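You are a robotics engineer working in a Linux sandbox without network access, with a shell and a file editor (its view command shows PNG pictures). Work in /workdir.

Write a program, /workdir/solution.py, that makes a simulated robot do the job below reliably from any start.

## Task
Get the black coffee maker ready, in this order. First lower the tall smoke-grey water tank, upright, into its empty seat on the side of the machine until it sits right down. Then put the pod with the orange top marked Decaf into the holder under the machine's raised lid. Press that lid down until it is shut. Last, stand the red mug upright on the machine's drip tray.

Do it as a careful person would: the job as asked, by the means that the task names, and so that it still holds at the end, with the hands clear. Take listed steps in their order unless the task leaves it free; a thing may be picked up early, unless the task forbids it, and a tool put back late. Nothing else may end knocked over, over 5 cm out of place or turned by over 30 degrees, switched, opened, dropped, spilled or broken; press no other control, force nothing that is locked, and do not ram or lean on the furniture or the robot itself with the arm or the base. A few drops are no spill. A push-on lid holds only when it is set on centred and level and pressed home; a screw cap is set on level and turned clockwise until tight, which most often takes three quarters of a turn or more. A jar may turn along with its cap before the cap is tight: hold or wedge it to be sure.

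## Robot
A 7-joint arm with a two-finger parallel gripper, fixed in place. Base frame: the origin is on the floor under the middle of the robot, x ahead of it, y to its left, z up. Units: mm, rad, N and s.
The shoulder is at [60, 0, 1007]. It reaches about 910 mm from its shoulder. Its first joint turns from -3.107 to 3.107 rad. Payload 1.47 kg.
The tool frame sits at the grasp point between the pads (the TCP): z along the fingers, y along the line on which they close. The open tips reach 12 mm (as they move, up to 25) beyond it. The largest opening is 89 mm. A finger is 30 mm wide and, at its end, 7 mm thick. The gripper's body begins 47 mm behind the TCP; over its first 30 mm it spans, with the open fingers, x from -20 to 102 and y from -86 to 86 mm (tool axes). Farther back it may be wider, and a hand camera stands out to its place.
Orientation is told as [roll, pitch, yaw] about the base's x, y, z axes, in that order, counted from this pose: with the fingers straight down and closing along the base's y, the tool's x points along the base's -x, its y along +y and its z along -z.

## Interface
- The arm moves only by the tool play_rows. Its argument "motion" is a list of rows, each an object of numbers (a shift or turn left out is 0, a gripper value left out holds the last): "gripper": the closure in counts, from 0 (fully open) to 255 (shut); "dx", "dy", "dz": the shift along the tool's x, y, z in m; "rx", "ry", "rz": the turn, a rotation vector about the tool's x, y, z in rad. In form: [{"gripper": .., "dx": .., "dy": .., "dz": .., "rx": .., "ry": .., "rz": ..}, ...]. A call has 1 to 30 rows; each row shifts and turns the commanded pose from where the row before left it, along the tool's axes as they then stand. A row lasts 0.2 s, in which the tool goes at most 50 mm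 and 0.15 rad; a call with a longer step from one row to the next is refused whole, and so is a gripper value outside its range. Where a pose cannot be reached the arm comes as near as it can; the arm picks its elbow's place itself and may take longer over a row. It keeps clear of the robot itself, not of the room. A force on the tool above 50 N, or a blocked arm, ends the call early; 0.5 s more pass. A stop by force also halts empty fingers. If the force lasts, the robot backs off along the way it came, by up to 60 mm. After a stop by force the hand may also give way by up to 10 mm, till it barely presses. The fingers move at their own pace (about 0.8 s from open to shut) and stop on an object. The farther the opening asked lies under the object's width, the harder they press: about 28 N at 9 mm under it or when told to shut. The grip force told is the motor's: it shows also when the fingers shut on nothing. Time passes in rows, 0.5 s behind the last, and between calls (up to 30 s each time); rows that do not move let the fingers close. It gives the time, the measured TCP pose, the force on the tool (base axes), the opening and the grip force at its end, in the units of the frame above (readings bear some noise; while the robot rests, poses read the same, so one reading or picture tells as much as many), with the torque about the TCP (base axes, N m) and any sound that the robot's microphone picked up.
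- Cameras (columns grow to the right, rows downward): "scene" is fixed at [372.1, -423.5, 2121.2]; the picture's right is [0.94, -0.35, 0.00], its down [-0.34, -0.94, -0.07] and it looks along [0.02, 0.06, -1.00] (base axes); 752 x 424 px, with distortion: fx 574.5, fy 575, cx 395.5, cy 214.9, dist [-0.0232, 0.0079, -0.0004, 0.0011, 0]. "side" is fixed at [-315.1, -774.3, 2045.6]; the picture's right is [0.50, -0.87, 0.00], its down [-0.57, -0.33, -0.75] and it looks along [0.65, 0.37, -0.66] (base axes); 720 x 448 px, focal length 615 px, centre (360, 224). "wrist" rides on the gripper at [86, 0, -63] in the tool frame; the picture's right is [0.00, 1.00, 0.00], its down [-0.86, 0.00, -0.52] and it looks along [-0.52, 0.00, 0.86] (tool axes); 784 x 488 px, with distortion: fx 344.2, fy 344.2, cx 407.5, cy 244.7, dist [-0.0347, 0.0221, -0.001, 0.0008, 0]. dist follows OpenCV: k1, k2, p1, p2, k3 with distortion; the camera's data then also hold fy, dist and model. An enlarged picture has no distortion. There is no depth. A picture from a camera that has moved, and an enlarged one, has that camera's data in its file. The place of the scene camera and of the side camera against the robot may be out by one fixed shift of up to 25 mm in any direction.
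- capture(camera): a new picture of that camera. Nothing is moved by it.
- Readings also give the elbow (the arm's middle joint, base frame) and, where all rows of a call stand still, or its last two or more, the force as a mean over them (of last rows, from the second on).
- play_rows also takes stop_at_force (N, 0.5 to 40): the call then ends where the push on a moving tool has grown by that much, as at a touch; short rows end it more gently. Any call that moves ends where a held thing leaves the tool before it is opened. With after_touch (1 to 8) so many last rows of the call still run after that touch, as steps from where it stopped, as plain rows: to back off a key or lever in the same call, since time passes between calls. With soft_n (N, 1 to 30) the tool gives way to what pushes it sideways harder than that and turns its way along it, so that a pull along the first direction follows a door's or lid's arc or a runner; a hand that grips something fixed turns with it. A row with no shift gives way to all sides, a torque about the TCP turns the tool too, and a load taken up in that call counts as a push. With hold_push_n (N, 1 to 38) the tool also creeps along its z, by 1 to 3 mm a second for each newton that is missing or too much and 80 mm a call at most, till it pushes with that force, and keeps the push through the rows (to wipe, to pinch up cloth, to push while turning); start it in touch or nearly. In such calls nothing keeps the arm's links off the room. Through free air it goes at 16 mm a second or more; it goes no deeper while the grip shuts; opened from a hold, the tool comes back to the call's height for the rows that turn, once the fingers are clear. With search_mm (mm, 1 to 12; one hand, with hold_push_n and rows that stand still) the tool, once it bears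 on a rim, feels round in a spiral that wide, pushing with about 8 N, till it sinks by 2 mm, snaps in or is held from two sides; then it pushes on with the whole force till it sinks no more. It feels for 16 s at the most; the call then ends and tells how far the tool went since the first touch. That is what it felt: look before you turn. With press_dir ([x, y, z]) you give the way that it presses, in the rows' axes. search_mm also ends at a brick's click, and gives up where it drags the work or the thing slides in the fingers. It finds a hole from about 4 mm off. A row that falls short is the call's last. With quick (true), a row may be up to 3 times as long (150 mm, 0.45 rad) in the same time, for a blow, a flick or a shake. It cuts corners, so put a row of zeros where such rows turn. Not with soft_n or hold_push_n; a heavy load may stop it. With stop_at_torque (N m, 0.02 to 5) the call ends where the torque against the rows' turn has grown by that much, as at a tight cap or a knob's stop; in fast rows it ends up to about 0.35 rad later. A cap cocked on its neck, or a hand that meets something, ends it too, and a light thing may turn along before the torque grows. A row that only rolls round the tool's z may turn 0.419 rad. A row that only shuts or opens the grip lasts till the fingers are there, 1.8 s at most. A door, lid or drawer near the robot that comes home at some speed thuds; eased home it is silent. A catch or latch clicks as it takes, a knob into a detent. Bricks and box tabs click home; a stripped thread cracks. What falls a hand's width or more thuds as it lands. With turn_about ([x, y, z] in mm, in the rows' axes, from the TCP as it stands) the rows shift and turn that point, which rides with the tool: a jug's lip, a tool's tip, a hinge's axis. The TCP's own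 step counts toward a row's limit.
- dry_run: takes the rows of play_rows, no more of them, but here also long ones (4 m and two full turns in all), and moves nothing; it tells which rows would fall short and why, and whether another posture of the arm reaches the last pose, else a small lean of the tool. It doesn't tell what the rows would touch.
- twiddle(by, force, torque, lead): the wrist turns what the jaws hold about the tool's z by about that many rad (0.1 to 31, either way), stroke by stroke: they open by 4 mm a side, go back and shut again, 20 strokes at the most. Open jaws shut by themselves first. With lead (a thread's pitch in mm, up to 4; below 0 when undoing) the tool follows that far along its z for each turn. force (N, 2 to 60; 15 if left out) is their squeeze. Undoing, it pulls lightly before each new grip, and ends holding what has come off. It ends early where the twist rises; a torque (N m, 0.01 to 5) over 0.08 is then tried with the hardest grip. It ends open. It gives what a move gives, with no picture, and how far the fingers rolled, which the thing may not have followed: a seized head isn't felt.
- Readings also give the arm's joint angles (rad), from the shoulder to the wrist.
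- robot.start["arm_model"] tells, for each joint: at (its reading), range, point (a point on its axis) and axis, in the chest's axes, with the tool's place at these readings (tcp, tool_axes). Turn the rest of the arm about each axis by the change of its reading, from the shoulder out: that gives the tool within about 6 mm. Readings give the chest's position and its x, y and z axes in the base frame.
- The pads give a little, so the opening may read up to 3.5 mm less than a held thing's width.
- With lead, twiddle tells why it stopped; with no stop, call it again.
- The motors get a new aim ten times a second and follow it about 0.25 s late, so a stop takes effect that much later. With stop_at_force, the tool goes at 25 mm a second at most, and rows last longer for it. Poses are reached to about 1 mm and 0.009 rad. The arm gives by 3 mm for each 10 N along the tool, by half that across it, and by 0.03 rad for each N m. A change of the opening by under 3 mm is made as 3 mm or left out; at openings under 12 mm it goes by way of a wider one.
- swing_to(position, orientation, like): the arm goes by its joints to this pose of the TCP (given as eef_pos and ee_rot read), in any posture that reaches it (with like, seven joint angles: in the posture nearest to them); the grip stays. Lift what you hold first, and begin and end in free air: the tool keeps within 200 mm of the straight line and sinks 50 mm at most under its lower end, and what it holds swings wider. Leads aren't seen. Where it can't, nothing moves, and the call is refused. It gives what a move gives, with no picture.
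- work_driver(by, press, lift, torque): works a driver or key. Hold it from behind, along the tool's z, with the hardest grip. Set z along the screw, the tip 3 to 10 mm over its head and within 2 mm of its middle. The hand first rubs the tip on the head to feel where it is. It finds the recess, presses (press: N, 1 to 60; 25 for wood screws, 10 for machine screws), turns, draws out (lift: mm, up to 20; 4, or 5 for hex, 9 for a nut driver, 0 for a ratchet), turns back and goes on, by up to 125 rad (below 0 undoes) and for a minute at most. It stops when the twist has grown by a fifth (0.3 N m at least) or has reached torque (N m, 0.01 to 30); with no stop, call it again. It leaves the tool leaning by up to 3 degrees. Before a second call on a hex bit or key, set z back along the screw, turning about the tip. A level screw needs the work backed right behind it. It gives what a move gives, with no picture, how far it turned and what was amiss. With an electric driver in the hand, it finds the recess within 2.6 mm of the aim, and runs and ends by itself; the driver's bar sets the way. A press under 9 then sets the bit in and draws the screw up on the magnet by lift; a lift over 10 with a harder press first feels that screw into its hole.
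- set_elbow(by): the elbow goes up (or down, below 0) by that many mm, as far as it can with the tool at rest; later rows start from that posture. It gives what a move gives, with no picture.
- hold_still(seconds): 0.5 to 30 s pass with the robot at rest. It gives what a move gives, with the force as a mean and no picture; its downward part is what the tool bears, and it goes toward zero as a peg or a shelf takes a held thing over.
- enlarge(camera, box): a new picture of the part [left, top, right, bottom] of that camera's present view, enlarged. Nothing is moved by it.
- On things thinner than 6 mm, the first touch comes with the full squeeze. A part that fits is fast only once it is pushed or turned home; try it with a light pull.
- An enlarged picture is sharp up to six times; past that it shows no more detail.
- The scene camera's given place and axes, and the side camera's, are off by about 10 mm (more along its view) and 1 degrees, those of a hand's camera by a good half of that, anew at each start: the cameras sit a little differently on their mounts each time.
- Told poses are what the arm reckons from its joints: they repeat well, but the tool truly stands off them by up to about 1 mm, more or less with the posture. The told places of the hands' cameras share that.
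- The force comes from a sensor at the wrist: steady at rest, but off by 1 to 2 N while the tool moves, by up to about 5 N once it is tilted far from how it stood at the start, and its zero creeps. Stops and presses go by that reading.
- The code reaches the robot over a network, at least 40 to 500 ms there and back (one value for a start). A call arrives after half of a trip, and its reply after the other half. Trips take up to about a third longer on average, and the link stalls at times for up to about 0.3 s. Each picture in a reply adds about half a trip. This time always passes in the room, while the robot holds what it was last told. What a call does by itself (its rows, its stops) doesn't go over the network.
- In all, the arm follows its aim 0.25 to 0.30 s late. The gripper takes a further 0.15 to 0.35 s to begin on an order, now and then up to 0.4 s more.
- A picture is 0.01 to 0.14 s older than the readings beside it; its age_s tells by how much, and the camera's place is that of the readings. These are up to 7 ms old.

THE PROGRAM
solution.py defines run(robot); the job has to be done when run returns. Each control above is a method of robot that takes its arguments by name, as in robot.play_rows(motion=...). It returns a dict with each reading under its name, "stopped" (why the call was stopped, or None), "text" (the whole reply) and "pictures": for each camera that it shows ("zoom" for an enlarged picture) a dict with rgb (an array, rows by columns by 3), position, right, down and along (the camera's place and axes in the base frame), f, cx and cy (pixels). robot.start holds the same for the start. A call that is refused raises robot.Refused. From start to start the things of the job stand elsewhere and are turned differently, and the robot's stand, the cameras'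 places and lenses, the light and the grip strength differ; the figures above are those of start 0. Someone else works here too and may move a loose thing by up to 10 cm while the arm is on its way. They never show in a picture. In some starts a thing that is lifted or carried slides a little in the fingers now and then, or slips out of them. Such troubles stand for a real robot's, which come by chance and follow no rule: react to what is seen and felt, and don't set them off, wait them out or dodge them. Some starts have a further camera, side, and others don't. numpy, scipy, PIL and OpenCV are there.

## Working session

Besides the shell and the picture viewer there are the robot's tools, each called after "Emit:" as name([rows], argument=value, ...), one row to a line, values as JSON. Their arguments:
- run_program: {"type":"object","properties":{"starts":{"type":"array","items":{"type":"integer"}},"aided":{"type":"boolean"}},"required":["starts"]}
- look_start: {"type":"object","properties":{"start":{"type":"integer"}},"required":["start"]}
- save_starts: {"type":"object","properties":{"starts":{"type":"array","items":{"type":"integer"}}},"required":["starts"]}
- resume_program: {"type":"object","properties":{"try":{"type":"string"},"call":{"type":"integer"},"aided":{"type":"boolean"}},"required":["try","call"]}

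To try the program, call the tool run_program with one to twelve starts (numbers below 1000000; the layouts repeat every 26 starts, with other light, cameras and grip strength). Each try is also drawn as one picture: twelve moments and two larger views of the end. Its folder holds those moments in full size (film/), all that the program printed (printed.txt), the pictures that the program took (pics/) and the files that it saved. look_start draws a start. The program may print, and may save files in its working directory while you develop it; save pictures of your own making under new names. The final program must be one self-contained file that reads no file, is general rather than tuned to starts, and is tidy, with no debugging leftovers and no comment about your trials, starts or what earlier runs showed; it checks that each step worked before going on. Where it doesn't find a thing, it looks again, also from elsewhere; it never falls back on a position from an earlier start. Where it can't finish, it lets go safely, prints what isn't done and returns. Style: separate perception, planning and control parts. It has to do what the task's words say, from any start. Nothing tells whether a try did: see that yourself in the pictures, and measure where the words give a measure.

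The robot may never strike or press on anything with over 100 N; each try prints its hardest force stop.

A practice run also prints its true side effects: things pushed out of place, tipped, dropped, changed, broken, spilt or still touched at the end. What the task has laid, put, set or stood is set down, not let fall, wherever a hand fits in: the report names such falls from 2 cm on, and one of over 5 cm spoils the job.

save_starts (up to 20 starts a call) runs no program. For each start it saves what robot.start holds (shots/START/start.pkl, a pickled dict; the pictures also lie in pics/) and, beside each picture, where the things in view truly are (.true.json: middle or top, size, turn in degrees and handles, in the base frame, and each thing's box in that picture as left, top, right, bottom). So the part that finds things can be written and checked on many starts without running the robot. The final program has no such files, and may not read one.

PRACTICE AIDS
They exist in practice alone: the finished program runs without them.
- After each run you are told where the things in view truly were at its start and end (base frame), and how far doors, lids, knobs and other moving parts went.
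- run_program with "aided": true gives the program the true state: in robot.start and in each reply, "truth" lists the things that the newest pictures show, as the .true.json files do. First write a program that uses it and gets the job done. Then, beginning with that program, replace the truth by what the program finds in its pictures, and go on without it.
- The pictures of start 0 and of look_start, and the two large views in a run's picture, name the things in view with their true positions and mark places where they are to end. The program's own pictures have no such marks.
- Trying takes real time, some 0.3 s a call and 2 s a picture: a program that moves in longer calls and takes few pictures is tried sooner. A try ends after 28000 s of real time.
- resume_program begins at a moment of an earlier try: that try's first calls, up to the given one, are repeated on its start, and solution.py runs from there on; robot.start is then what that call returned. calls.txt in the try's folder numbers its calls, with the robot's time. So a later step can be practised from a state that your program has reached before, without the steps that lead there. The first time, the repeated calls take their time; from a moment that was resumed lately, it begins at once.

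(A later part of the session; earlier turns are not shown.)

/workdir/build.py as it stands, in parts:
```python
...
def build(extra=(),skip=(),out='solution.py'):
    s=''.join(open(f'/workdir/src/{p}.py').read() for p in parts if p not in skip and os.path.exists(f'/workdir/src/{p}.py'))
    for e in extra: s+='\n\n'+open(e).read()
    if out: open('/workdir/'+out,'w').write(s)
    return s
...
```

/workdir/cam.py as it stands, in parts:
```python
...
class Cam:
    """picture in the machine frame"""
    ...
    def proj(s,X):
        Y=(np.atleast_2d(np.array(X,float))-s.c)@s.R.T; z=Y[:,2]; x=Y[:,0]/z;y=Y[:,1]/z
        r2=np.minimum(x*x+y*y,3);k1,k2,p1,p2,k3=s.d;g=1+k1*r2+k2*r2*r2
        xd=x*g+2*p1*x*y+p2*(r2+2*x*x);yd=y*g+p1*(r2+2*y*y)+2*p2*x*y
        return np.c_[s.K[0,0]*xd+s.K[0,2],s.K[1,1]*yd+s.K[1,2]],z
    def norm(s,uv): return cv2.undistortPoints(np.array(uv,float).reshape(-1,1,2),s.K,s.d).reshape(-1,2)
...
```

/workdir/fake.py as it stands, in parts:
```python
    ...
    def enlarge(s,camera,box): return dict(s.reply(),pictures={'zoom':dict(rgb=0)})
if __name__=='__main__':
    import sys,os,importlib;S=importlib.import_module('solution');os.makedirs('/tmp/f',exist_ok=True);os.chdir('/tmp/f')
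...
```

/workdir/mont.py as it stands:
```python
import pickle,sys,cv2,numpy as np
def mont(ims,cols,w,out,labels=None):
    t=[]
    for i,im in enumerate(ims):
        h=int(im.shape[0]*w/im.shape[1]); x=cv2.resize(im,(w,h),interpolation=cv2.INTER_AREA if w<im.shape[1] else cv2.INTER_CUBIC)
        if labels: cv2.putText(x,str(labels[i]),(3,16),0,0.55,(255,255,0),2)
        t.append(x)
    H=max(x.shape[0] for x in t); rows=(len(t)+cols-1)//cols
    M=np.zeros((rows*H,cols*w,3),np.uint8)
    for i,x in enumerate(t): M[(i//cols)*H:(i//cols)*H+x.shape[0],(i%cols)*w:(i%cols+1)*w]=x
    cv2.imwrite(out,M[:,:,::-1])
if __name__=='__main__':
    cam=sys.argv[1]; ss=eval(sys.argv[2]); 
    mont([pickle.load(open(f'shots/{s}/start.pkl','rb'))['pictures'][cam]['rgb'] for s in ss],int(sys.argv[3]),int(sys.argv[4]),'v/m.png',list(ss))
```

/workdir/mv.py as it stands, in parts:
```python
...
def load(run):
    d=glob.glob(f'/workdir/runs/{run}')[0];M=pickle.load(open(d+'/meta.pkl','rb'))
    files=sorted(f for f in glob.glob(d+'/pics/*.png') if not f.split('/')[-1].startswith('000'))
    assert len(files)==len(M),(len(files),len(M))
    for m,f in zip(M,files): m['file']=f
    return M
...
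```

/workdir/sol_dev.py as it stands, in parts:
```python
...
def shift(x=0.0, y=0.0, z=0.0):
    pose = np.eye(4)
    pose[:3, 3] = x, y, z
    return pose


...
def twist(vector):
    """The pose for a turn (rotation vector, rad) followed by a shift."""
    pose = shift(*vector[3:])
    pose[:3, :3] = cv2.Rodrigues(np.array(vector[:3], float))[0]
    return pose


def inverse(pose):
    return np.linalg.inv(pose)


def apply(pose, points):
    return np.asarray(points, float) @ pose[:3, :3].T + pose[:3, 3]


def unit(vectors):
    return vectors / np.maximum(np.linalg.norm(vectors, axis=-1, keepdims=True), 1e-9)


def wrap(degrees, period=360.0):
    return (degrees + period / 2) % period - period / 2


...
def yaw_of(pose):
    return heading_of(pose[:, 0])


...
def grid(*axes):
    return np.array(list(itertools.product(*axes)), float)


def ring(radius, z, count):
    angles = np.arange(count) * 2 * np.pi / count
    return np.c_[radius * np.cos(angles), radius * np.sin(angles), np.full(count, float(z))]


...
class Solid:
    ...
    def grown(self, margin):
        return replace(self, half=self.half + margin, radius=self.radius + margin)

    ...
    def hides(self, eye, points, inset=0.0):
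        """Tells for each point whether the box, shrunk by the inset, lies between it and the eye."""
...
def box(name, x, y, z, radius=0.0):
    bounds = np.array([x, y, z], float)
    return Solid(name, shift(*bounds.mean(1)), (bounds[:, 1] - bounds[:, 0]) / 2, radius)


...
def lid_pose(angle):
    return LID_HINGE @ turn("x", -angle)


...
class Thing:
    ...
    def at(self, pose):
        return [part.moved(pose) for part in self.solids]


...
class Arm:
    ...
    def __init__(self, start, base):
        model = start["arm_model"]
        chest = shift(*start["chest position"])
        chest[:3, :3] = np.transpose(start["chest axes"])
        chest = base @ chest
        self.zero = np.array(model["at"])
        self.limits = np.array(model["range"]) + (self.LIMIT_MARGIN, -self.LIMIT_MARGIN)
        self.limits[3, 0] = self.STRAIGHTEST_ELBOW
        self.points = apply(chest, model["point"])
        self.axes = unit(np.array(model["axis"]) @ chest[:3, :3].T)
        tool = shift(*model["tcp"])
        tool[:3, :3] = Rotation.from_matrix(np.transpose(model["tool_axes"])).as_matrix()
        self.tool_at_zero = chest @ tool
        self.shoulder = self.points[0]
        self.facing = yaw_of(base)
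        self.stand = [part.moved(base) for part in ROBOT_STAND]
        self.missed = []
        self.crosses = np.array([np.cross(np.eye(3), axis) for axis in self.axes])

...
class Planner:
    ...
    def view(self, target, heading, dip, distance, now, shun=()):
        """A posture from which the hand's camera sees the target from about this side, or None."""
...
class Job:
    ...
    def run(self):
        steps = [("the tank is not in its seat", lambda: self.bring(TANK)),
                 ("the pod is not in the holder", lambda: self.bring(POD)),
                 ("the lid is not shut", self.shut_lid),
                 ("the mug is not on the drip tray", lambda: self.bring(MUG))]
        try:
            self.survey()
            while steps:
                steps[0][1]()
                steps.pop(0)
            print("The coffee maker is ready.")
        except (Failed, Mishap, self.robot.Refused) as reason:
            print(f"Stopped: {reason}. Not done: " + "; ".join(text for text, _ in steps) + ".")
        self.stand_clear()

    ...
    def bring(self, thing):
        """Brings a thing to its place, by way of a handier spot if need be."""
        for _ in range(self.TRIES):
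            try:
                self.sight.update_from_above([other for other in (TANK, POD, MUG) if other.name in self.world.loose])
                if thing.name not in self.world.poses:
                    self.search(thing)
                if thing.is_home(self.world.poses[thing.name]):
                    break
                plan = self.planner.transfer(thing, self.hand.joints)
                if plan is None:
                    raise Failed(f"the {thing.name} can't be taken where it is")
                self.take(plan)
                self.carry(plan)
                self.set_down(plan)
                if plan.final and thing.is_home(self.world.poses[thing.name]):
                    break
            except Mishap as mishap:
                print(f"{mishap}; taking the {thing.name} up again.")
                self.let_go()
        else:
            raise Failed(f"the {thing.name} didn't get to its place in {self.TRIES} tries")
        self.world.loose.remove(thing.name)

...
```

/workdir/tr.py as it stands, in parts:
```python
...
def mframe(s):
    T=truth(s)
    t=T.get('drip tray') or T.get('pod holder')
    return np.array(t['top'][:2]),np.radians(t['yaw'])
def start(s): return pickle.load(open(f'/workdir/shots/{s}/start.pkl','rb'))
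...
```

View /workdir/v/m.png

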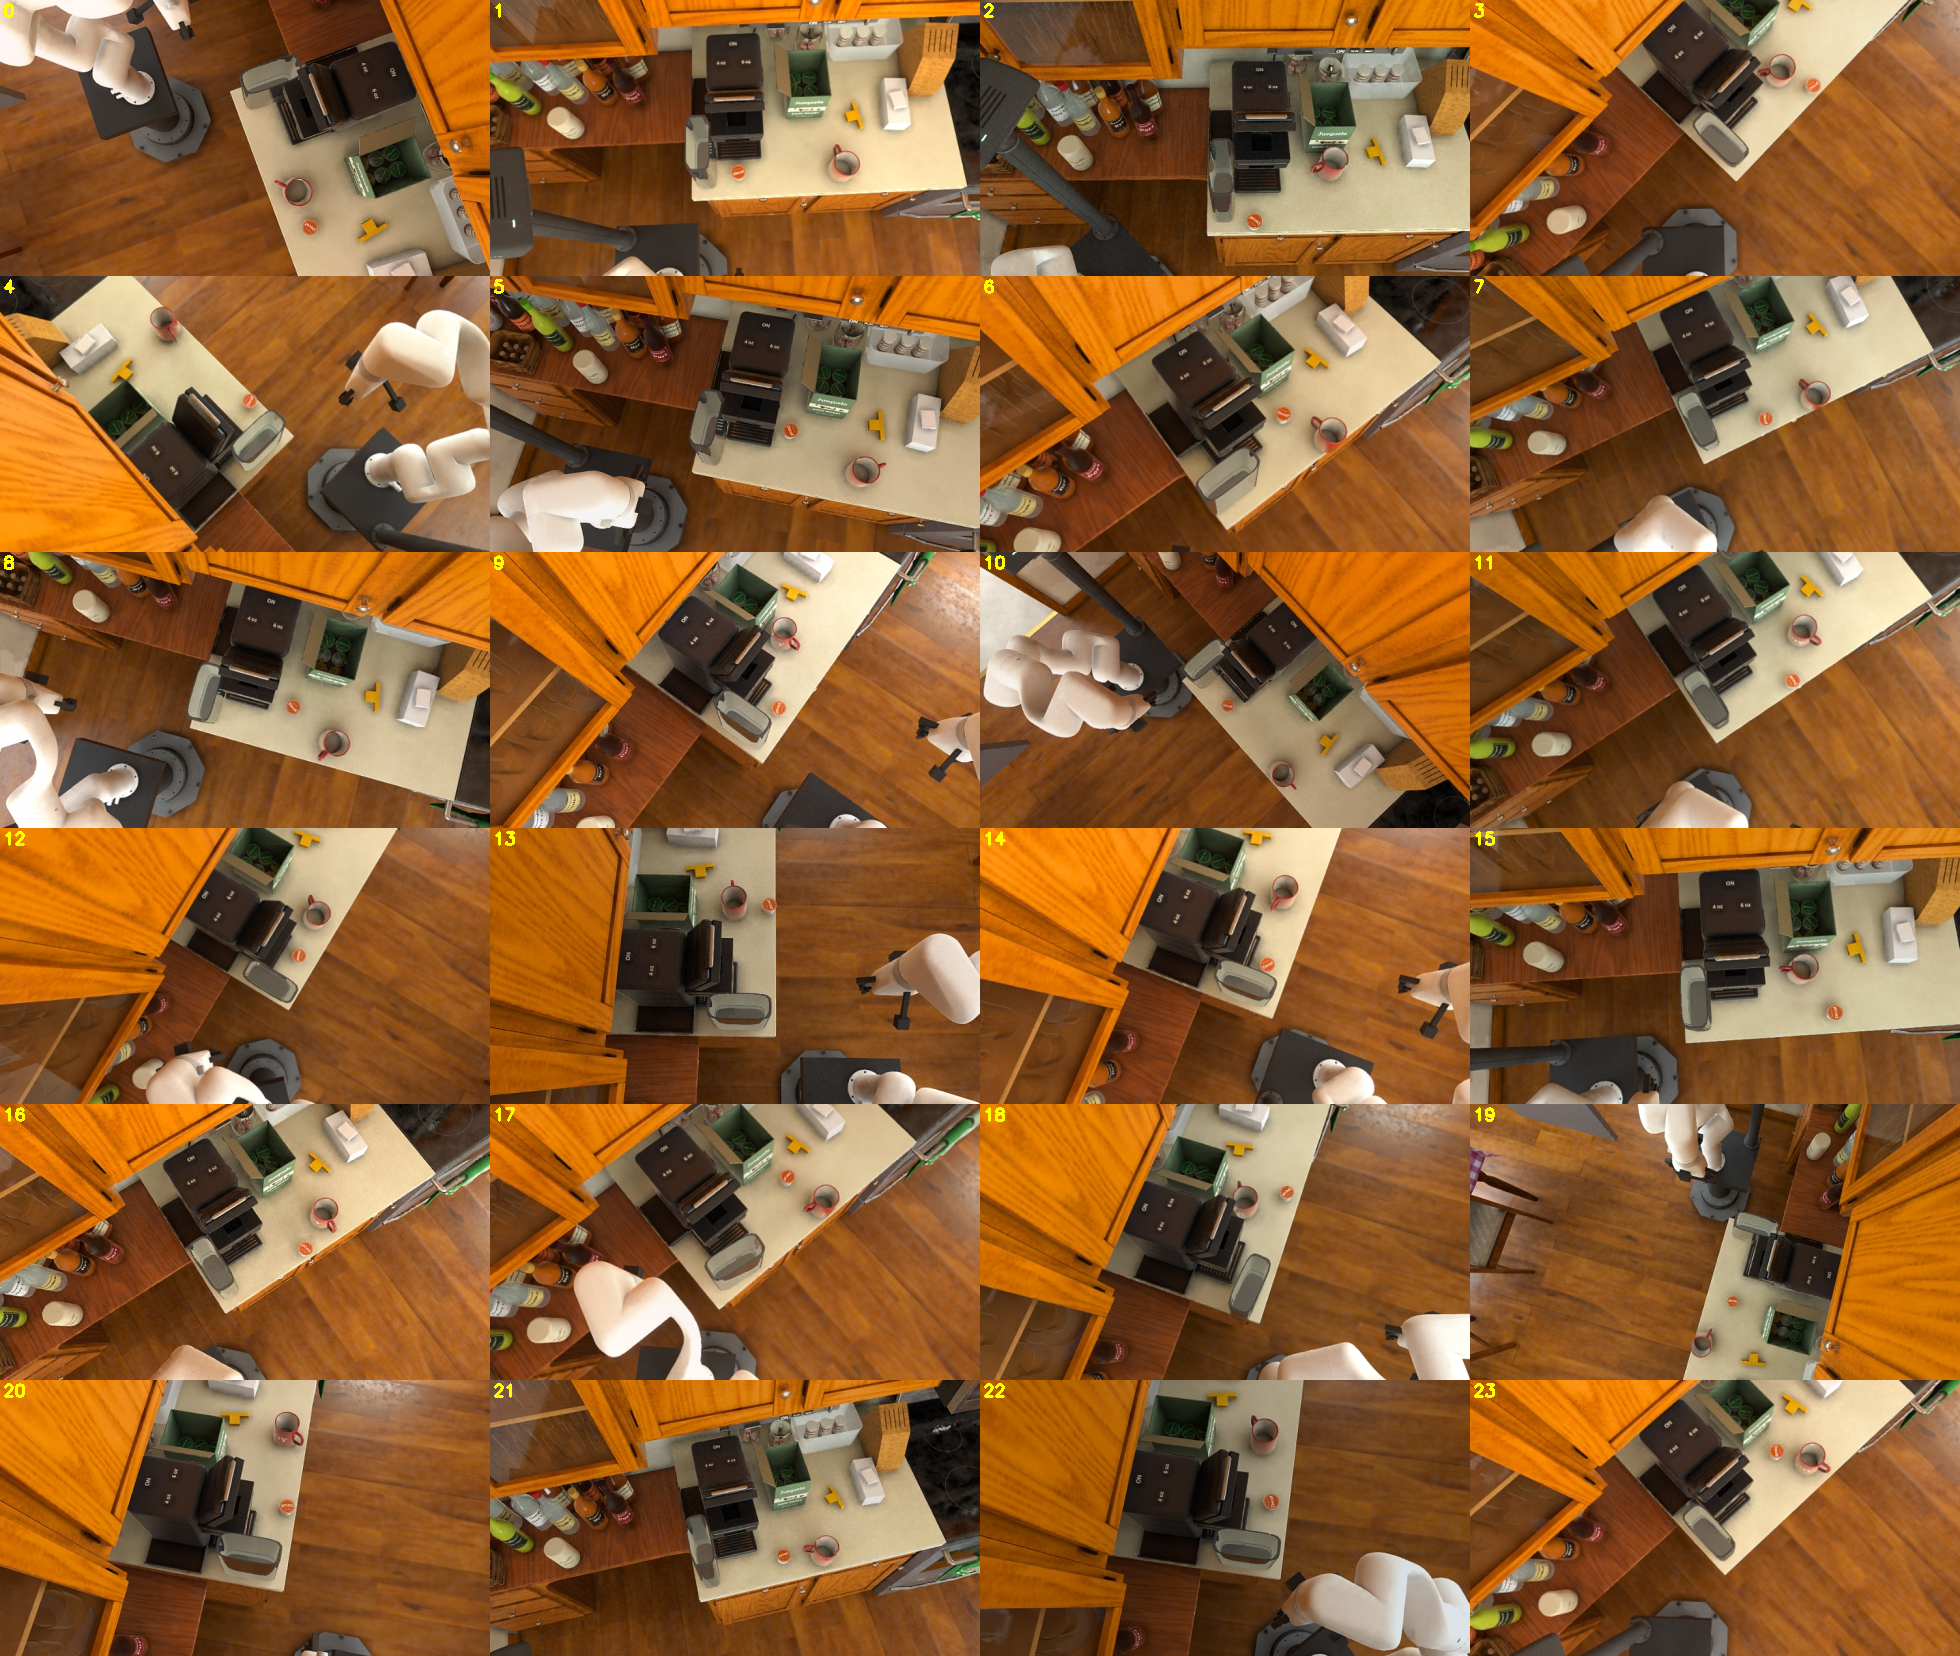

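```bash
cd /workdir && cat > ds.py <<'E'
"""dataset access for perception work"""
import glob,pickle,numpy as np,cv2,types,os,mv,tr,build
np.set_printoptions(precision=2,suppress=True,linewidth=200)
def module(extra=()):
    S=types.ModuleType('S');import sys;sys.modules['S']=S;exec(compile(build.build(extra,out=None),'sol','exec'),S.__dict__);return S
RUNS=['021_start30','022_start26','022_start28','022_start32','022_start49']+[f'024_start{n}' for n in(44,43,53,55,57,59,60,61,62,63)]
def pic(m): return dict(m,rgb=mv.rgb(m))
E
OMP_NUM_THREADS=1 python3 - <<'E'
import ds,mv,numpy as np,pickle,cv2,tr
from cam import Cam
S=ds.module()
def hsv(c):
    h=cv2.cvtColor(np.float32([[c]])/255,cv2.COLOR_RGB2HSV)[0,0];return f'{(h[0]+180)%360-180:4.0f} {h[1]:.2f} {h[2]*255:3.0f}'
def med(c,P):
    uv,z=c.proj(P);uv=uv.round().astype(int);ok=(uv[:,0]>=0)&(uv[:,0]<c.rgb.shape[1])&(uv[:,1]>=0)&(uv[:,1]<c.rgb.shape[0])&(z>0)
    return c.rgb[uv[ok,1],uv[ok,0]].astype(float)
for run in ds.RUNS:
    M=mv.load(run);out=[]
    for m in [M[1],[m for m in M if m['cam']=='wrist' and m['tag']=='check_place' and np.linalg.norm((m['true']@m['tool'])[:3,3]-m['T']['pod'][:3,3])<200][0]]:
        I=S.inverse(m['true']);c=Cam(ds.pic(m),I[:2,3],np.radians(S.yaw_of(I)))
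        ct=np.median(med(c,S.grid(range(90,500,20),range(-170,40,20),(915,))),0)
        out.append(hsv(ct))
    p=med(c,S.apply(m['T']['pod'],np.r_[S.ring(15,43,30),S.ring(10,43,30)]));p=p[np.argsort(p[:,2]/p[:,0])[:30]];out.append('pod '+hsv(np.median(p,0)))
    mm=[m for m in M if m['cam']=='wrist' and m['tag']=='check_place' and np.linalg.norm((m['true']@m['tool'])[:3,3]-m['T']['mug'][:3,3])<230 and m['T']['lid']<5]
    if mm:
        m=mm[0];c=Cam(ds.pic(m),I[:2,3],np.radians(S.yaw_of(I)));p=med(c,S.apply(m['T']['mug'],np.r_[S.ring(39,96,40),S.ring(41,85,40)]));p=p[np.argsort(p[:,1]/p[:,0])[:20]];out.append('mug '+hsv(np.median(p,0)))
    m=M[1];c=Cam(ds.pic(m),I[:2,3],np.radians(S.yaw_of(I)))
    out.append('head '+hsv(np.median(med(c,S.grid((-55,55),range(-40,40,10),(1155,))),0)))
    out.append('tank '+hsv(np.median(med(c,S.apply(m['T']['tank'],S.grid((-20,0,20),(-60,0,60),(30,100,170,230)))),0)))
    print(run,' | '.join(out))
for s in range(40):
    o,a=tr.mframe(s);st=tr.start(s);out=[]
    for cam in('scene','side'):
        c=Cam(st['pictures'][cam],o,a);ct=np.median(med(c,S.grid(range(90,500,20),range(-150,20,20),(915,))),0);out.append(hsv(ct));out.append(hsv(np.median(med(c,S.grid((-40,0,40),range(80,200,20),(1210,))),0)))
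    if s%2==0: print(s,' | '.join(out))
E
```

```text
021_start30   38 0.28 184 |   38 0.28 192 | pod   19 0.94 178 | mug    7 0.77 127 | head   20 0.31  20 | tank   29 0.14  74
022_start26   39 0.25 181 |   42 0.25 161 | pod   19 0.90 158 | mug    3 0.76 142 | head    0 0.15  20 | tank   50 0.04  72
022_start28   44 0.28 176 |   44 0.28 160 | pod   20 0.95 145 | mug    5 0.76 112 | head   22 0.24  17 | tank   60 0.12  66
022_start32   43 0.26 179 |   43 0.27 156 | pod   19 0.85 146 | mug    5 0.71 148 | head    0 0.20  18 | tank   33 0.08  66
022_start49   41 0.26 183 |   36 0.28 166 | pod   21 0.94 179 | mug    5 0.76 152 | head   24 0.14  18 | tank   36 0.11  68
024_start44   39 0.32 204 |   40 0.31 190 | pod   20 0.93 179 | mug    6 0.72 152 | head   21 0.30  23 | tank   22 0.14  76
024_start43   38 0.26 227 |   36 0.27 218 | pod   18 0.84 206 | head   11 0.20  28 | tank   19 0.18  91
024_start53   40 0.32 213 |   41 0.31 216 | pod   20 0.94 204 | mug    5 0.80 170 | head   14 0.26  25 | tank   50 0.15  82
024_start55   40 0.26 212 |   39 0.26 211 | pod   20 0.91 203 | mug    7 0.68 170 | head   17 0.16  22 | tank   16 0.12  82
024_start57   40 0.26 182 |   41 0.28 183 | pod   19 0.90 171 | mug    6 0.72 162 | head    0 0.11  19 | tank   18 0.09  70
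024_start59   36 0.31 173 |   33 0.32 177 | pod   19 0.93 181 | mug    4 0.79 147 | head    0 0.20  18 | tank   28 0.10  65
024_start60   44 0.24 199 |   40 0.25 165 | pod   20 0.89 161 | mug    5 0.72 167 | head   -9 0.15  24 | tank   30 0.06  79
024_start61   38 0.28 189 |   37 0.27 187 | pod   19 0.92 172 | mug    7 0.70 150 | head   15 0.31  20 | tank   27 0.07  67
024_start62   60 0.16 167 |   62 0.16 162 | pod   22 0.93 148 | mug    4 0.73 138 | head  -30 0.06  18 | tank  167 0.07  63
024_start63   36 0.35 164 |   35 0.33 183 | pod   20 0.95 178 | mug    5 0.67 138 | head   27 0.28  16 | tank   31 0.18  65
0   34 0.34 186 |   21 0.54  48 |   40 0.30 162 |   21 0.30  34
2   43 0.27 203 |   24 0.38  43 |   40 0.28 167 |   19 0.27  30
4   43 0.29 216 |   23 0.45  60 |   41 0.31 192 |   26 0.29  40
6   37 0.33 215 |   23 0.51  54 |   41 0.34 172 |   40 0.16  28
8   41 0.27 190 |   16 0.40  46 |   46 0.25 173 |   33 0.12  36
10   36 0.34 171 |   22 0.50  44 |   36 0.32 155 |   21 0.33  34
12   40 0.28 208 |   23 0.43  53 |   39 0.28 174 |   10 0.29  32
14   37 0.29 229 |   22 0.47  62 |   37 0.34 185 |   19 0.40  50
16   37 0.33 209 |   20 0.45  54 |   38 0.35 165 |   18 0.36  36
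18   42 0.24 202 |   21 0.37  50 |   37 0.27 170 |   24 0.29  26
20   37 0.28 190 |   18 0.47  53 |   44 0.23 160 |   23 0.20  33
22   41 0.24 153 |   21 0.44  39 |   36 0.30 172 |   30 0.18  28
24   45 0.24 219 |   22 0.42  53 |   43 0.27 171 |   60 0.02  24
26   37 0.24 193 |   19 0.37  51 |   40 0.28 178 |   18 0.30  38
28   43 0.26 188 |   20 0.45  46 |   41 0.29 197 |   15 0.11  35
30   44 0.24 201 |   23 0.43  52 |   38 0.30 152 | -140 0.09  17
32   41 0.26 206 |   23 0.44  47 |   43 0.24 190 |   32 0.15  44
34   40 0.28 188 |   20 0.40  45 |   41 0.31 178 |   27 0.27  34
36   39 0.32 198 |   24 0.49  48 |   39 0.34 163 |   20 0.52  42
38   58 0.16 160 |   23 0.38  34 |   44 0.23 163 |    9 0.11  30
```

```bash
cd /workdir && OMP_NUM_THREADS=1 python3 - <<'E'
import ds,mv,numpy as np,cv2
from mont import mont
ims=[]
for run in ds.RUNS[:12:3]:
    M=mv.load(run)
    W=[mv.rgb(m) for m in M if m['cam']=='wrist' and m['w']>88.5]
    im=np.max(W[:5],0)[320:488,110:690]
    ims.append((255*(im/255.)**0.55).astype(np.uint8))
mont(ims,1,1500,'v/m.png')
E
```

```text
(no output)
```

View /workdir/v/m.png

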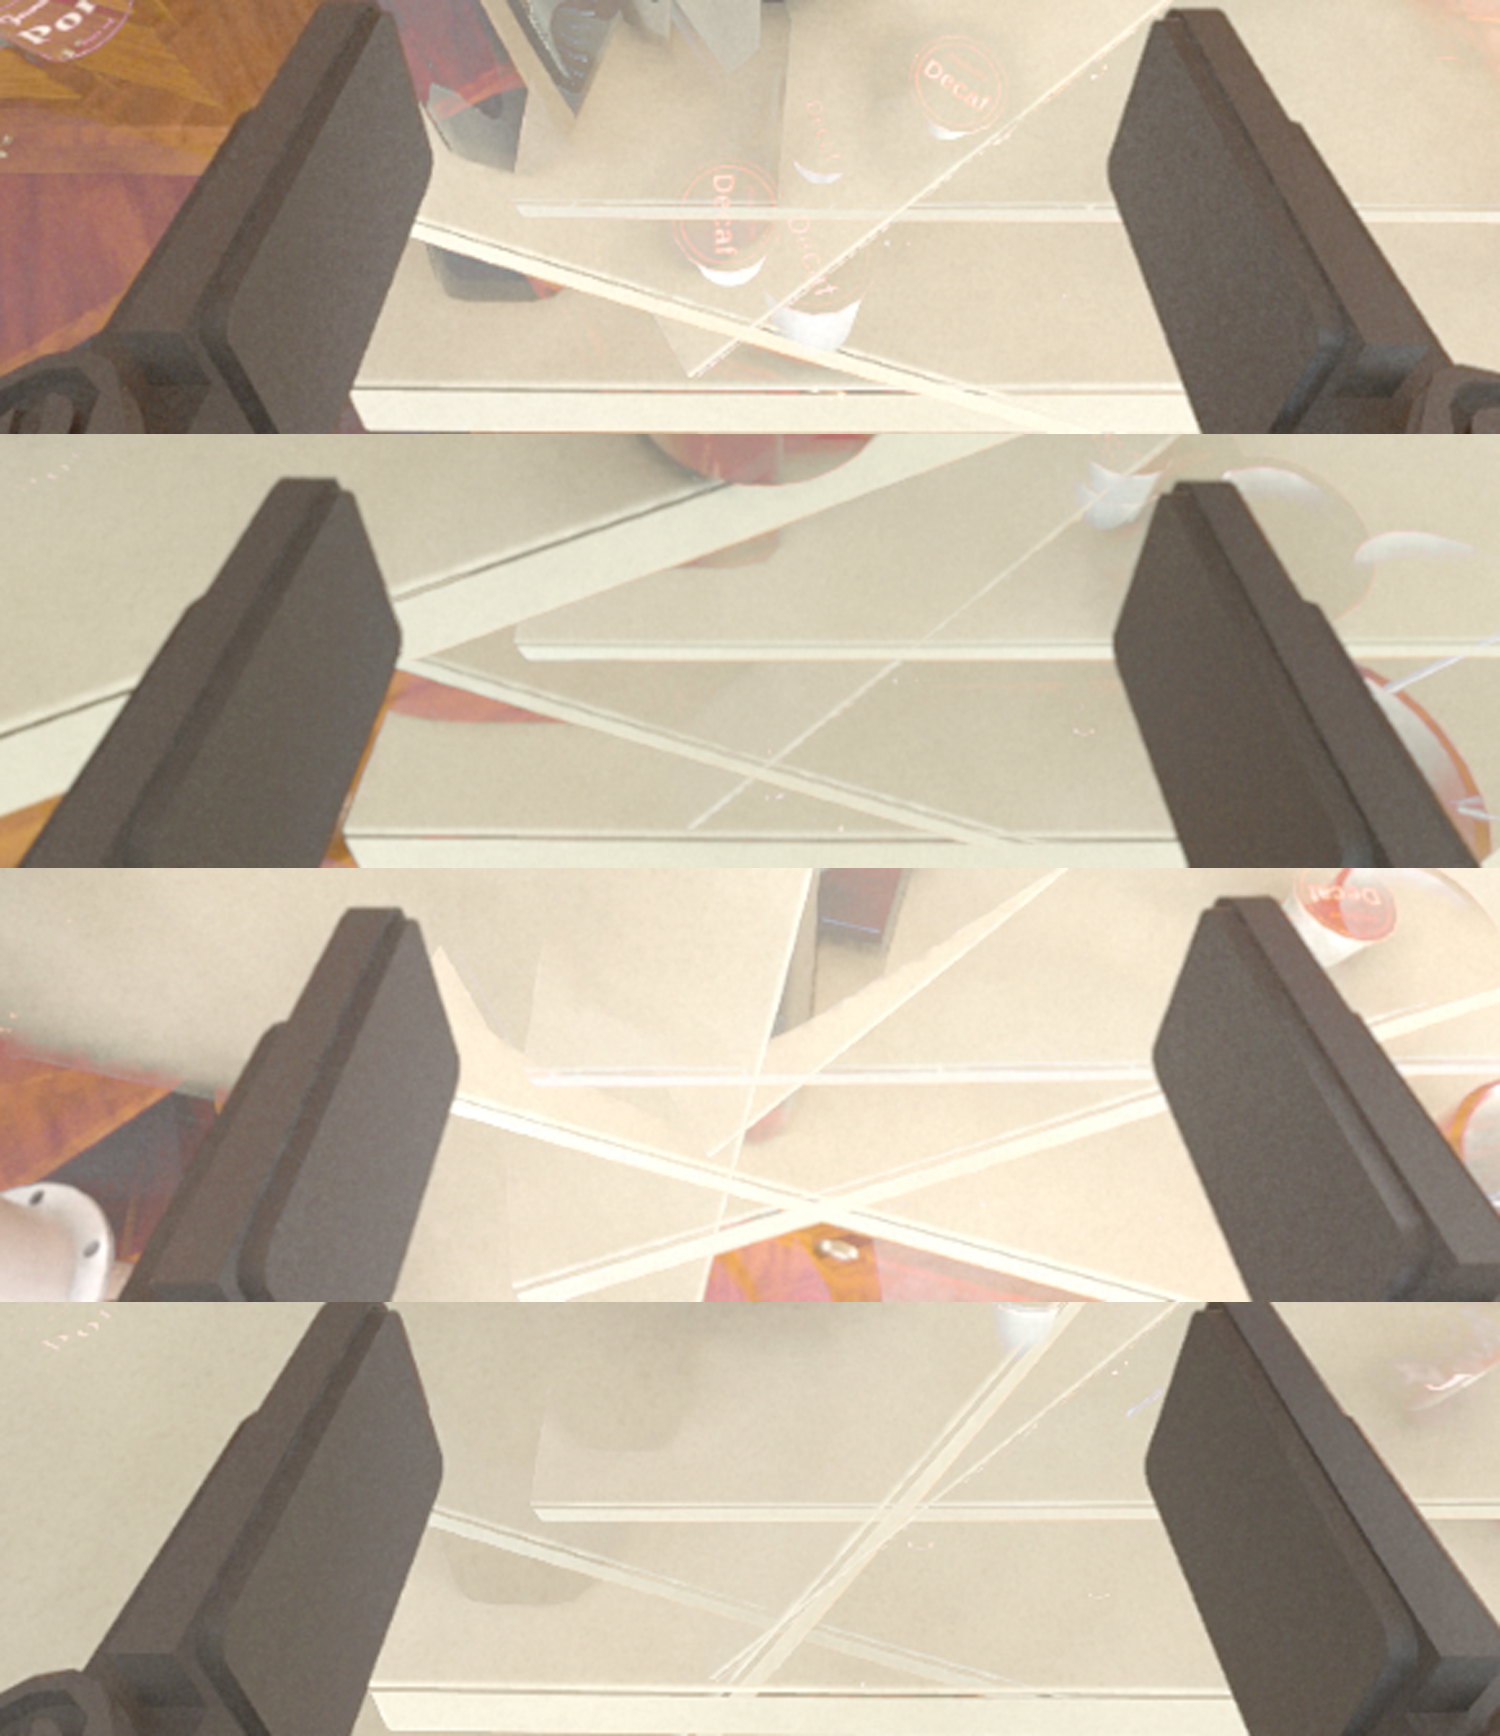

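```bash
cd /workdir && cat > src/c_percept.py <<'E'
# ======================================================================================================
# Perception
# ======================================================================================================

COUNTER_COLOUR = np.float32([200, 182, 145])


def ramp(values, zero, one):
    return np.clip((values - zero) / (one - zero), 0, 1)


def hue_saturation_value(rgb):
    hue, saturation, value = cv2.split(cv2.cvtColor(rgb, cv2.COLOR_RGB2HSV))
    return wrap(hue), saturation, value


def balanced(rgb):
    """The picture with the colour cast and brightness taken out that show on the counter."""
    hue, saturation, value = hue_saturation_value(cv2.blur(rgb, (5, 5)))
    beige = (hue > 28) & (hue < 75) & (saturation > 0.12) & (saturation < 0.42) & (value > 110) & (value < 245)
    if beige.mean() < 0.03:
        return rgb
    lit = beige & (value > np.median(value[beige]))
    return rgb * np.clip(COUNTER_COLOUR / np.median(rgb[lit], axis=0), 0.8, 1.3)


def shades(rgb):
    """For each pixel, how much it looks like each kind of surface, from 0 to 1."""
    hue, saturation, value = hue_saturation_value(cv2.GaussianBlur(rgb, (0, 0), 0.7))
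    chroma = saturation * value
    return {
        "black": ramp(value, 95, 60) * ramp(chroma, 45, 28),
        "beige": ramp(value, 80, 120) * ramp(saturation, 0.5, 0.4) * ramp(saturation, 0.1, 0.18),
        "grey": ramp(value, 28, 45) * ramp(value, 165, 135) * ramp(chroma, 34, 20),
        "white": ramp(value, 70, 100) * ramp(saturation, 0.4, 0.28),
        "orange": ramp(np.abs(hue - 19), 10, 6) * ramp(saturation, 0.5, 0.7) * ramp(value, 60, 90),
        "red": ramp(np.abs(hue - 3), 14, 9) * ramp(saturation, 0.35, 0.55) * ramp(value, 40, 65),
    }


class Camera:
    """How a camera truly sits against its told place: a small turn (rad) and shift in its own axes."""

    def __init__(self, turn_spread, shift_spread):
        self.error = np.zeros(6)
        self.spread = np.repeat([np.radians(turn_spread), shift_spread], 3)


class View:
    """A picture without distortion, and the poses of the camera and the tool in the robot's frame."""

    def __init__(self, picture, camera, tool=None, opening=None):
        self.matrix = np.array([[picture["f"], 0, picture["cx"] - 0.5],
                                [0, picture.get("fy", picture["f"]), picture["cy"] - 0.5], [0, 0, 1]])
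        lens = np.array(picture.get("dist", np.zeros(5)), float)
        self.rgb = balanced(cv2.undistort(np.float32(picture["rgb"]), self.matrix, lens))
        self.shades = shades(self.rgb)
        self.told = shift(*picture["position"])
        axes = np.transpose([picture["right"], picture["down"], picture["along"]])
        self.told[:3, :3] = Rotation.from_matrix(axes).as_matrix()
        self.camera, self.tool, self.opening = camera, tool, opening

    def pose(self, nudge=0.0):
        return self.told @ twist(self.camera.error + nudge)

    def project(self, points):
        """The pixels for points in the camera's frame; those behind it land outside the picture."""
        pixels = points @ self.matrix.T
        return np.where(pixels[..., 2:] > 30, pixels[..., :2] / np.maximum(pixels[..., 2:], 30), -1e4)

    def shows(self, pixels, border=4):
        return ((pixels > border) & (pixels < np.subtract(self.rgb.shape[1::-1], border + 1))).all(-1)


def sampled(image, pixels):
    return cv2.remap(image, np.float32(pixels), None, cv2.INTER_LINEAR, borderMode=cv2.BORDER_REPLICATE)


@dataclass
class Edges:
    """Points on a shape's outline, with the direction along the outline and the one out of the shape."""
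    points: np.ndarray
    along: np.ndarray
    outward: np.ndarray

    def __getitem__(self, chosen):
        return Edges(self.points[chosen], self.along[chosen], self.outward[chosen])

    def moved(self, pose):
        return Edges(apply(pose, self.points), self.along @ pose[:3, :3].T, self.outward @ pose[:3, :3].T)


def joined(parts):
    return Edges(*(np.concatenate([np.empty((0, 3))] + [getattr(part, name) for part in parts])
                   for name in ("points", "along", "outward")))


def flanks(half, radius, eye):
    """Where lines from an eye in the plane graze a rectangle with rounded corners, and the normals there."""
    corners = grid((1, -1), (1, -1)) * np.subtract(half, radius)
    if np.hypot(*np.maximum(np.abs(eye) - corners[0], 0)) < radius + 1:
        return
    ways = (corners - eye) @ (1, 1j)
    for side in (1, -1):
        grazing = ways * np.exp(side * 1j * np.arcsin(radius / np.abs(ways)))
        best = np.argmax(side * np.angle(grazing / -(eye @ (1, 1j))))
        normal = side * 1j * grazing[best] / abs(grazing[best])
        yield corners[best] + radius * np.array([normal.real, normal.imag]), (normal.real, normal.imag)


def straight_edges(solid, eye, axis, trim, step):
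    """The parts of a rounded box's outline that run along one of its axes."""
    across = [(axis + 1) % 3, (axis + 2) % 3]
    length = solid.half[axis] - trim
    spots = np.linspace(-length, length, int(2 * length / step) + 1) if length > step / 2 else np.zeros(1)
    parts = []
    for point, normal in flanks(solid.half[across], solid.radius, apply(inverse(solid.pose), eye)[across]):
        part = Edges(*np.zeros((3, len(spots), 3)))
        part.points[:, axis], part.points[:, across] = spots, point
        part.along[:, axis], part.outward[:, across] = 1, normal
        parts.append(part)
    return joined(parts).moved(solid.pose)


def hidden(solids, eye, points, beyond=1.0):
    """Tells for each point whether a solid covers it or, looking that many times as far, lies behind it."""
    points = eye + (points - eye) * beyond
    return np.any([np.zeros(points.shape[:-1], bool)] + [solid.hides(eye, points) for solid in solids], axis=0)


def silhouette(solids, eye, step):
    """The outline that rounded boxes show together against what lies behind them."""
    parts = []
    for solid in solids:
        edges = joined([straight_edges(solid, eye, axis, solid.radius + 1.5, step) for axis in range(3)])
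        others = [other for other in solids if other is not solid]
        parts.append(edges[~hidden(others, eye, edges.points + 0.4 * step * edges.outward, beyond=3)])
    return joined(parts)
E
cat > tune.py <<'E'
"""tunes box dims of the machine + fingers on the dataset (true base), with a hand-eye per run"""
import ds,mv,numpy as np,cv2,pickle,sys
from scipy.optimize import least_squares
from scipy.sparse import lil_matrix
S=ds.module()
B=dict(tray=[-73,73,-62,66,915,935,6],seat=[-159,75,66,245,915,935,5],body=[-75,75,66,242,935,1210,20],low=[-72,72,-52,66,1094,1130,8],holder=[-74,74,-54,54,1130,1155.5,1.5],
 plate=[-75,75,-108,6,-12,13,10],skirtR=[71,79,-111,2,-35,-10,2],skirtF=[-79,79,-111,-103,-35,-10,2],handle=[-46,46,-129,-108,-9,4,5],
 pad=[-15,15,44.5,46.5,-26,12,.5],fing=[-16,16,46,51.5,-28,12.5,.8],step=[-15,15,51,53.5,-40,-5,.8])
try: B,HE=pickle.load(open('tune.pkl','rb'))
except FileNotFoundError: HE={}
LIDP=('plate','skirtR','skirtF','handle');FING=('pad','fing','step')
def mk(n,b,mirror=None):
    x,y,z=np.array(b[:6],float).reshape(3,2)
    if mirror=='x': x=-x[::-1]
    if mirror=='y': y=-y[::-1]
    return S.box(n,x,y,z,b[6])
def solids(B,lid):
    out=[(n,None,np.eye(4)) for n in('tray','seat','body','low','holder')]+[(n,None,S.lid_pose(lid)) for n in LIDP]+[('skirtR','x',S.lid_pose(lid))]
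    return out
FS=[(n,m,np.eye(4)) for n in FING for m in(None,'y')]
def build(B,spec): return [mk(n,B[n],m).moved(P) for n,m,P in spec]
def profiles(view,frame,E,R,img=None):
    C=E.moved(frame);px=view.project(C.points);t=S.unit(view.project(C.points+C.along)-px);n=t[:,::-1]*(1,-1);n*=np.sign(((view.project(C.points+C.outward)-px)*n).sum(1))[:,None]
    d=np.arange(-R-3,R+3.1,.5);img=view.rgb if img is None else img
    c=np.mean([S.sampled(img,px[:,None]+d[None,:,None]*n[:,None]+k*t[:,None]) for k in(-1.5,0,1.5)],0)
    Y=c.max(2)*.5+c.mean(2)*.5
    g=Y[:,8:-4]-Y[:,4:-8];ins=Y[:,0:-12]
    e=np.maximum(g,0)*S.ramp(ins,100,65)
    return px,n,d[6:-6],e
def measure(view,frame,E,R,img=None):
    px,n,d,e=profiles(view,frame,E,R,img)
    k=np.argmax(np.minimum(e,60)+e*.05-np.abs(d)*0,1);k=np.clip(k,1,len(d)-2);i=np.arange(len(k));a,b,c=e[i,k-1],e[i,k],e[i,k+1]
    off=d[k]+.5*np.clip(.5*(a-c)/np.minimum(a-2*b+c,-1e-6),-1,1)
    ok=(b>18)&view.shows(px,8)&(np.abs(d[k])<R-.6)
    return px+off[:,None]*n,ok
def load():
    D={}
    for run in ds.RUNS:
        M=mv.load(run);cam=S.Camera(.5,4);V=[]
        for m in M:
            if m['cam']!='wrist' or (run=='022_start44'): continue
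            if m['tag']=='look_at' or (m['tag'] in('set_down','shut_lid')) or (m['tag']=='check_place' and V and V[-1].m['tag']!='check_place') :
                v=S.View(ds.pic(m),cam,m['tool'],m['w']);v.m=m;v.shades=None;v.rgb=v.rgb.clip(0,255).astype(np.uint8);V.append(v)
        D[run]=(cam,V)
        if run in HE: cam.error=HE[run].copy()
    return D
def observe(D,B,R,RF):
    O=[]
    for run,(cam,V) in D.items():
        for v in V:
            m=v.m;P=m['true']@v.pose();eye=P[:3,3];spec=solids(B,m['T']['lid']);sol=build(B,spec)
            occ=[s.grown(3) for t in(S.TANK,S.POD,S.MUG) for s in t.at(m['T'][t.name])]+[S.box('f',(-20,20),y,(-70,16+13*(m['w']<80))).moved(m['true']@m['tool']) for y in((m['w']/2-3,m['w']/2+25),(-m['w']/2-25,-m['w']/2+3))]+[S.box('lip',(-162,-75),(64,247),(930,955))]
            for sp,s in zip(spec,sol):
                if sp[0]=='handle': continue
                for ax in range(3):
                    E=S.straight_edges(s,eye,ax,s.radius+1.5,5)
                    if not len(E.points): continue
                    E=E[~S.hidden([o for o in sol if o is not s]+occ[:1],eye,E.points+2*E.outward,3)&~S.hidden(occ,eye,E.points)]
                    if not len(E.points): continue
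                    px,ok=measure(v,S.inverse(P),E,R,np.float32(v.rgb))
                    if ok.any(): O.append(dict(run=run,v=v,sp=sp,ax=ax,px=px[ok],out=E.outward[ok],frame=m['true'],eye=eye))
        W=[v for v in V if v.opening>88.5][:5];v=W[0];img=np.float32(np.max([w.rgb for w in W],0));P=S.inverse(v.tool)@v.pose();eye=P[:3,3];sol=build(B,FS)
        for sp,s in zip(FS,sol):
            for ax in range(3):
                E=S.straight_edges(s,eye,ax,s.radius+1.5,1.5)
                if not len(E.points): continue
                E=E[~S.hidden([o for o in sol if o is not s],eye,E.points+.3*E.outward,3)&(E.points[:,2]>-20)]
                if not len(E.points): continue
                px,ok=measure(v,S.inverse(P),E,RF,img)
                if ok.any(): O.append(dict(run=run,v=v,sp=sp,ax=ax,px=px[ok],out=E.outward[ok],frame=S.inverse(v.tool),eye=eye,img=img))
    return O
def resid(o,B,err):
    v=o['v'];P=o['frame']@v.told@S.twist(err);eye=P[:3,3];s=build(B,[o['sp']])[0];L=S.inverse(s.pose);ax=o['ax'];ac=[(ax+1)%3,(ax+2)%3]
    e=S.apply(L,eye)[ac];F=list(S.flanks(s.half[ac],min(s.radius,s.half[ac].min()),e))
    if not F: return np.zeros(len(o['px']))
    out=(o['out']@L[:3,:3].T)[:,ac];k=np.argmax(out@np.array([f[1] for f in F]).T,1);N=np.zeros((2,3));N[:,ac]=[f[1] for f in F]
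    rays=np.c_[o['px'],np.ones(len(k))]@np.linalg.inv(v.matrix).T@(L@P)[:3,:3].T;n=N[k];nc=n@(L@P)[:3,:3]
    return (rays*n).sum(1)/np.hypot(nc[:,0],nc[:,1])*v.matrix[0,0]
def free(dims):
    F=[]
    if dims:
        for n in B:
            if n=='handle': continue
            sym=n not in('seat','skirtR')
            for i in range(7):
                if sym and i==0: continue
                if n in('tray','seat') and i==4 or (n,i) in(('holder',5),('pad',2),('pad',5),('skirtR',0)): continue
                F.append((n,i,sym and i==1))
    return F
def solve(D,O,dims,fs=.7):
    global B
    F=free(dims);runs=list(D);B0={k:list(map(float,v)) for k,v in B.items()}
    def unpack(p):
        b={k:list(v) for k,v in B0.items()}
        for (n,i,sym),x in zip(F,p):
            b[n][i]+=x
            if sym: b[n][0]=-b[n][1]
            b[n][6]=max(b[n][6],.1)
        return b,p[len(F):].reshape(-1,6)
    sp=np.repeat([np.radians(.5),4],3);p=np.r_[np.zeros(len(F)),np.concatenate([D[r][0].error for r in runs])];prior=np.r_[np.full(len(F),3.),np.tile(sp,len(runs))]
    for it in range(4):
        b,E=unpack(p);H=np.diag(1/prior**2);g=-p/prior**2;allr=[]
        bs=[unpack(p+np.eye(len(p))[j]*.05)[0] for j in range(len(F))]
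        for o in O:
            ri=runs.index(o['run']);r=resid(o,b,E[ri]);o['r']=r;idx=[j for j,f in enumerate(F) if f[0]==o['sp'][0]]
            J=[(resid(o,bs[j],E[ri])-r)/.05 for j in idx]+[(resid(o,b,E[ri]+np.eye(6)[k]*sp[k]*.02)-r)/(sp[k]*.02) for k in range(6)]
            idx+=list(len(F)+6*ri+np.arange(6));J=np.array(J).T;w=1/(1+(r/fs)**2)/1.5**2
            H[np.ix_(idx,idx)]+=J.T@(J*w[:,None]);g[idx]-=J.T@(w*r);allr.append(r)
        p=p+np.linalg.solve(H,g)
    B,E=unpack(p)
    for r,e in zip(runs,E): D[r][0].error=e.copy()
    r=np.concatenate(allr);print('n',len(r),'median',np.median(np.abs(r)).round(2),'<1px',(np.abs(r)<1).mean().round(2))
if __name__=='__main__':
    D=load()
    for R,RF,dims,fs in eval(sys.argv[1]):
        O=observe(D,B,R,RF);solve(D,O,dims,fs)
    for r in D: print(r,np.degrees(D[r][0].error[:3]),D[r][0].error[3:])
    E=np.array([D[r][0].error for r in D]);E[:,:3]=np.degrees(E[:,:3]);print('mean',E.mean(0),'sd',E.std(0))
    for n in B:
        r=np.concatenate([[]]+[o['r'] for o in O if o['sp'][0]==n]);print(n,np.round(B[n],1).tolist(),len(r),len(r) and np.median(np.abs(r)).round(2))
    pickle.dump((B,{r:D[r][0].error for r in D}),open('tune.pkl','wb'))
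E
rm -f tune.pkl; time OMP_NUM_THREADS=1 python3 tune.py "[(10,20,0,4),(6,8,0,2),(4,5,1,1.2),(3,3,1,.7)]"
```

```text
n 20236 median 1.74 <1px 0.34
n 18560 median 1.17 <1px 0.45
n 15302 median 0.4 <1px 0.8
n 15293 median 0.33 <1px 0.87
021_start30 [ 0.42  0.21 -0.59] [-0.03  0.65 -1.85]
022_start26 [-0.22 -0.78  0.19] [-0.02 -2.07  8.94]
022_start28 [-0.1  -0.08 -0.41] [-0.88 -0.29  1.33]
022_start32 [-0.05  0.07 -0.12] [ 2.87 -3.79  4.67]
022_start49 [-0.03 -0.36  0.6 ] [ 0.74 -0.2   3.38]
024_start44 [0.72 0.23 0.54] [ 3.57  2.46 -3.56]
024_start43 [-0.42  0.58  0.59] [-4.59 -4.02  2.06]
024_start53 [-0.08  0.24 -0.15] [-0.57  1.09  2.48]
024_start55 [ 0.21  0.31 -0.02] [-2.76 -2.91  8.63]
024_start57 [-0.12 -0.62  0.4 ] [-2.65  1.76  2.91]
024_start59 [-0.24 -0.12 -0.16] [ 0.76 -5.77 18.33]
024_start60 [ 0.28 -0.02  0.14] [-0.36  5.59  1.73]
024_start61 [ 0.04 -0.07  0.5 ] [ 1.5   1.24 -1.96]
024_start62 [-0.05 -0.12 -0.03] [  1.07  -0.31 -10.01]
024_start63 [0.19 0.58 0.25] [-3.79  4.58  7.71]
mean [ 0.04  0.    0.12 -0.34 -0.13  2.99] sd [0.28 0.37 0.36 2.24 3.07 6.29]
tray [-74.2, 74.2, -64.5, 66.0, 915.0, 935.9, 9.0] 6413 0.31
seat [-155.8, 78.6, 61.4, 250.6, 915.0, 943.9, 13.8] 1636 0.48
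body [-78.0, 78.0, 64.2, 243.4, 934.0, 1209.8, 17.2] 1787 0.6
low [-73.8, 73.8, -54.0, 66.0, 1091.3, 1128.9, 7.9] 975 0.35
holder [-74.6, 74.6, -55.5, 57.5, 1130.7, 1155.5, 2.8] 1796 0.27
plate [-74.0, 74.0, -106.3, 10.9, -12.4, 11.1, 9.9] 549 0.37
skirtR [71.0, 78.3, -111.1, 10.5, -35.2, -9.0, 9.3] 432 0.56
skirtF [-74.7, 74.7, -109.5, -102.8, -35.5, -7.6, 3.6] 138 0.43
handle [-46.0, 46.0, -129.0, -108.0, -9.0, 4.0, 5.0] 0 0
pad [-15.6, 15.6, 44.5, 47.0, -26.0, 12.0, 2.5] 912 0.18
fing [-15.3, 15.3, 46.0, 52.3, -28.0, 11.1, 0.8] 304 0.14
step [-7.5, 7.5, 51.0, 59.4, -40.0, 0.9, 1.4] 351 0.17
real	0m57.635s
user	0m55.642s
sys	0m2.713s
```

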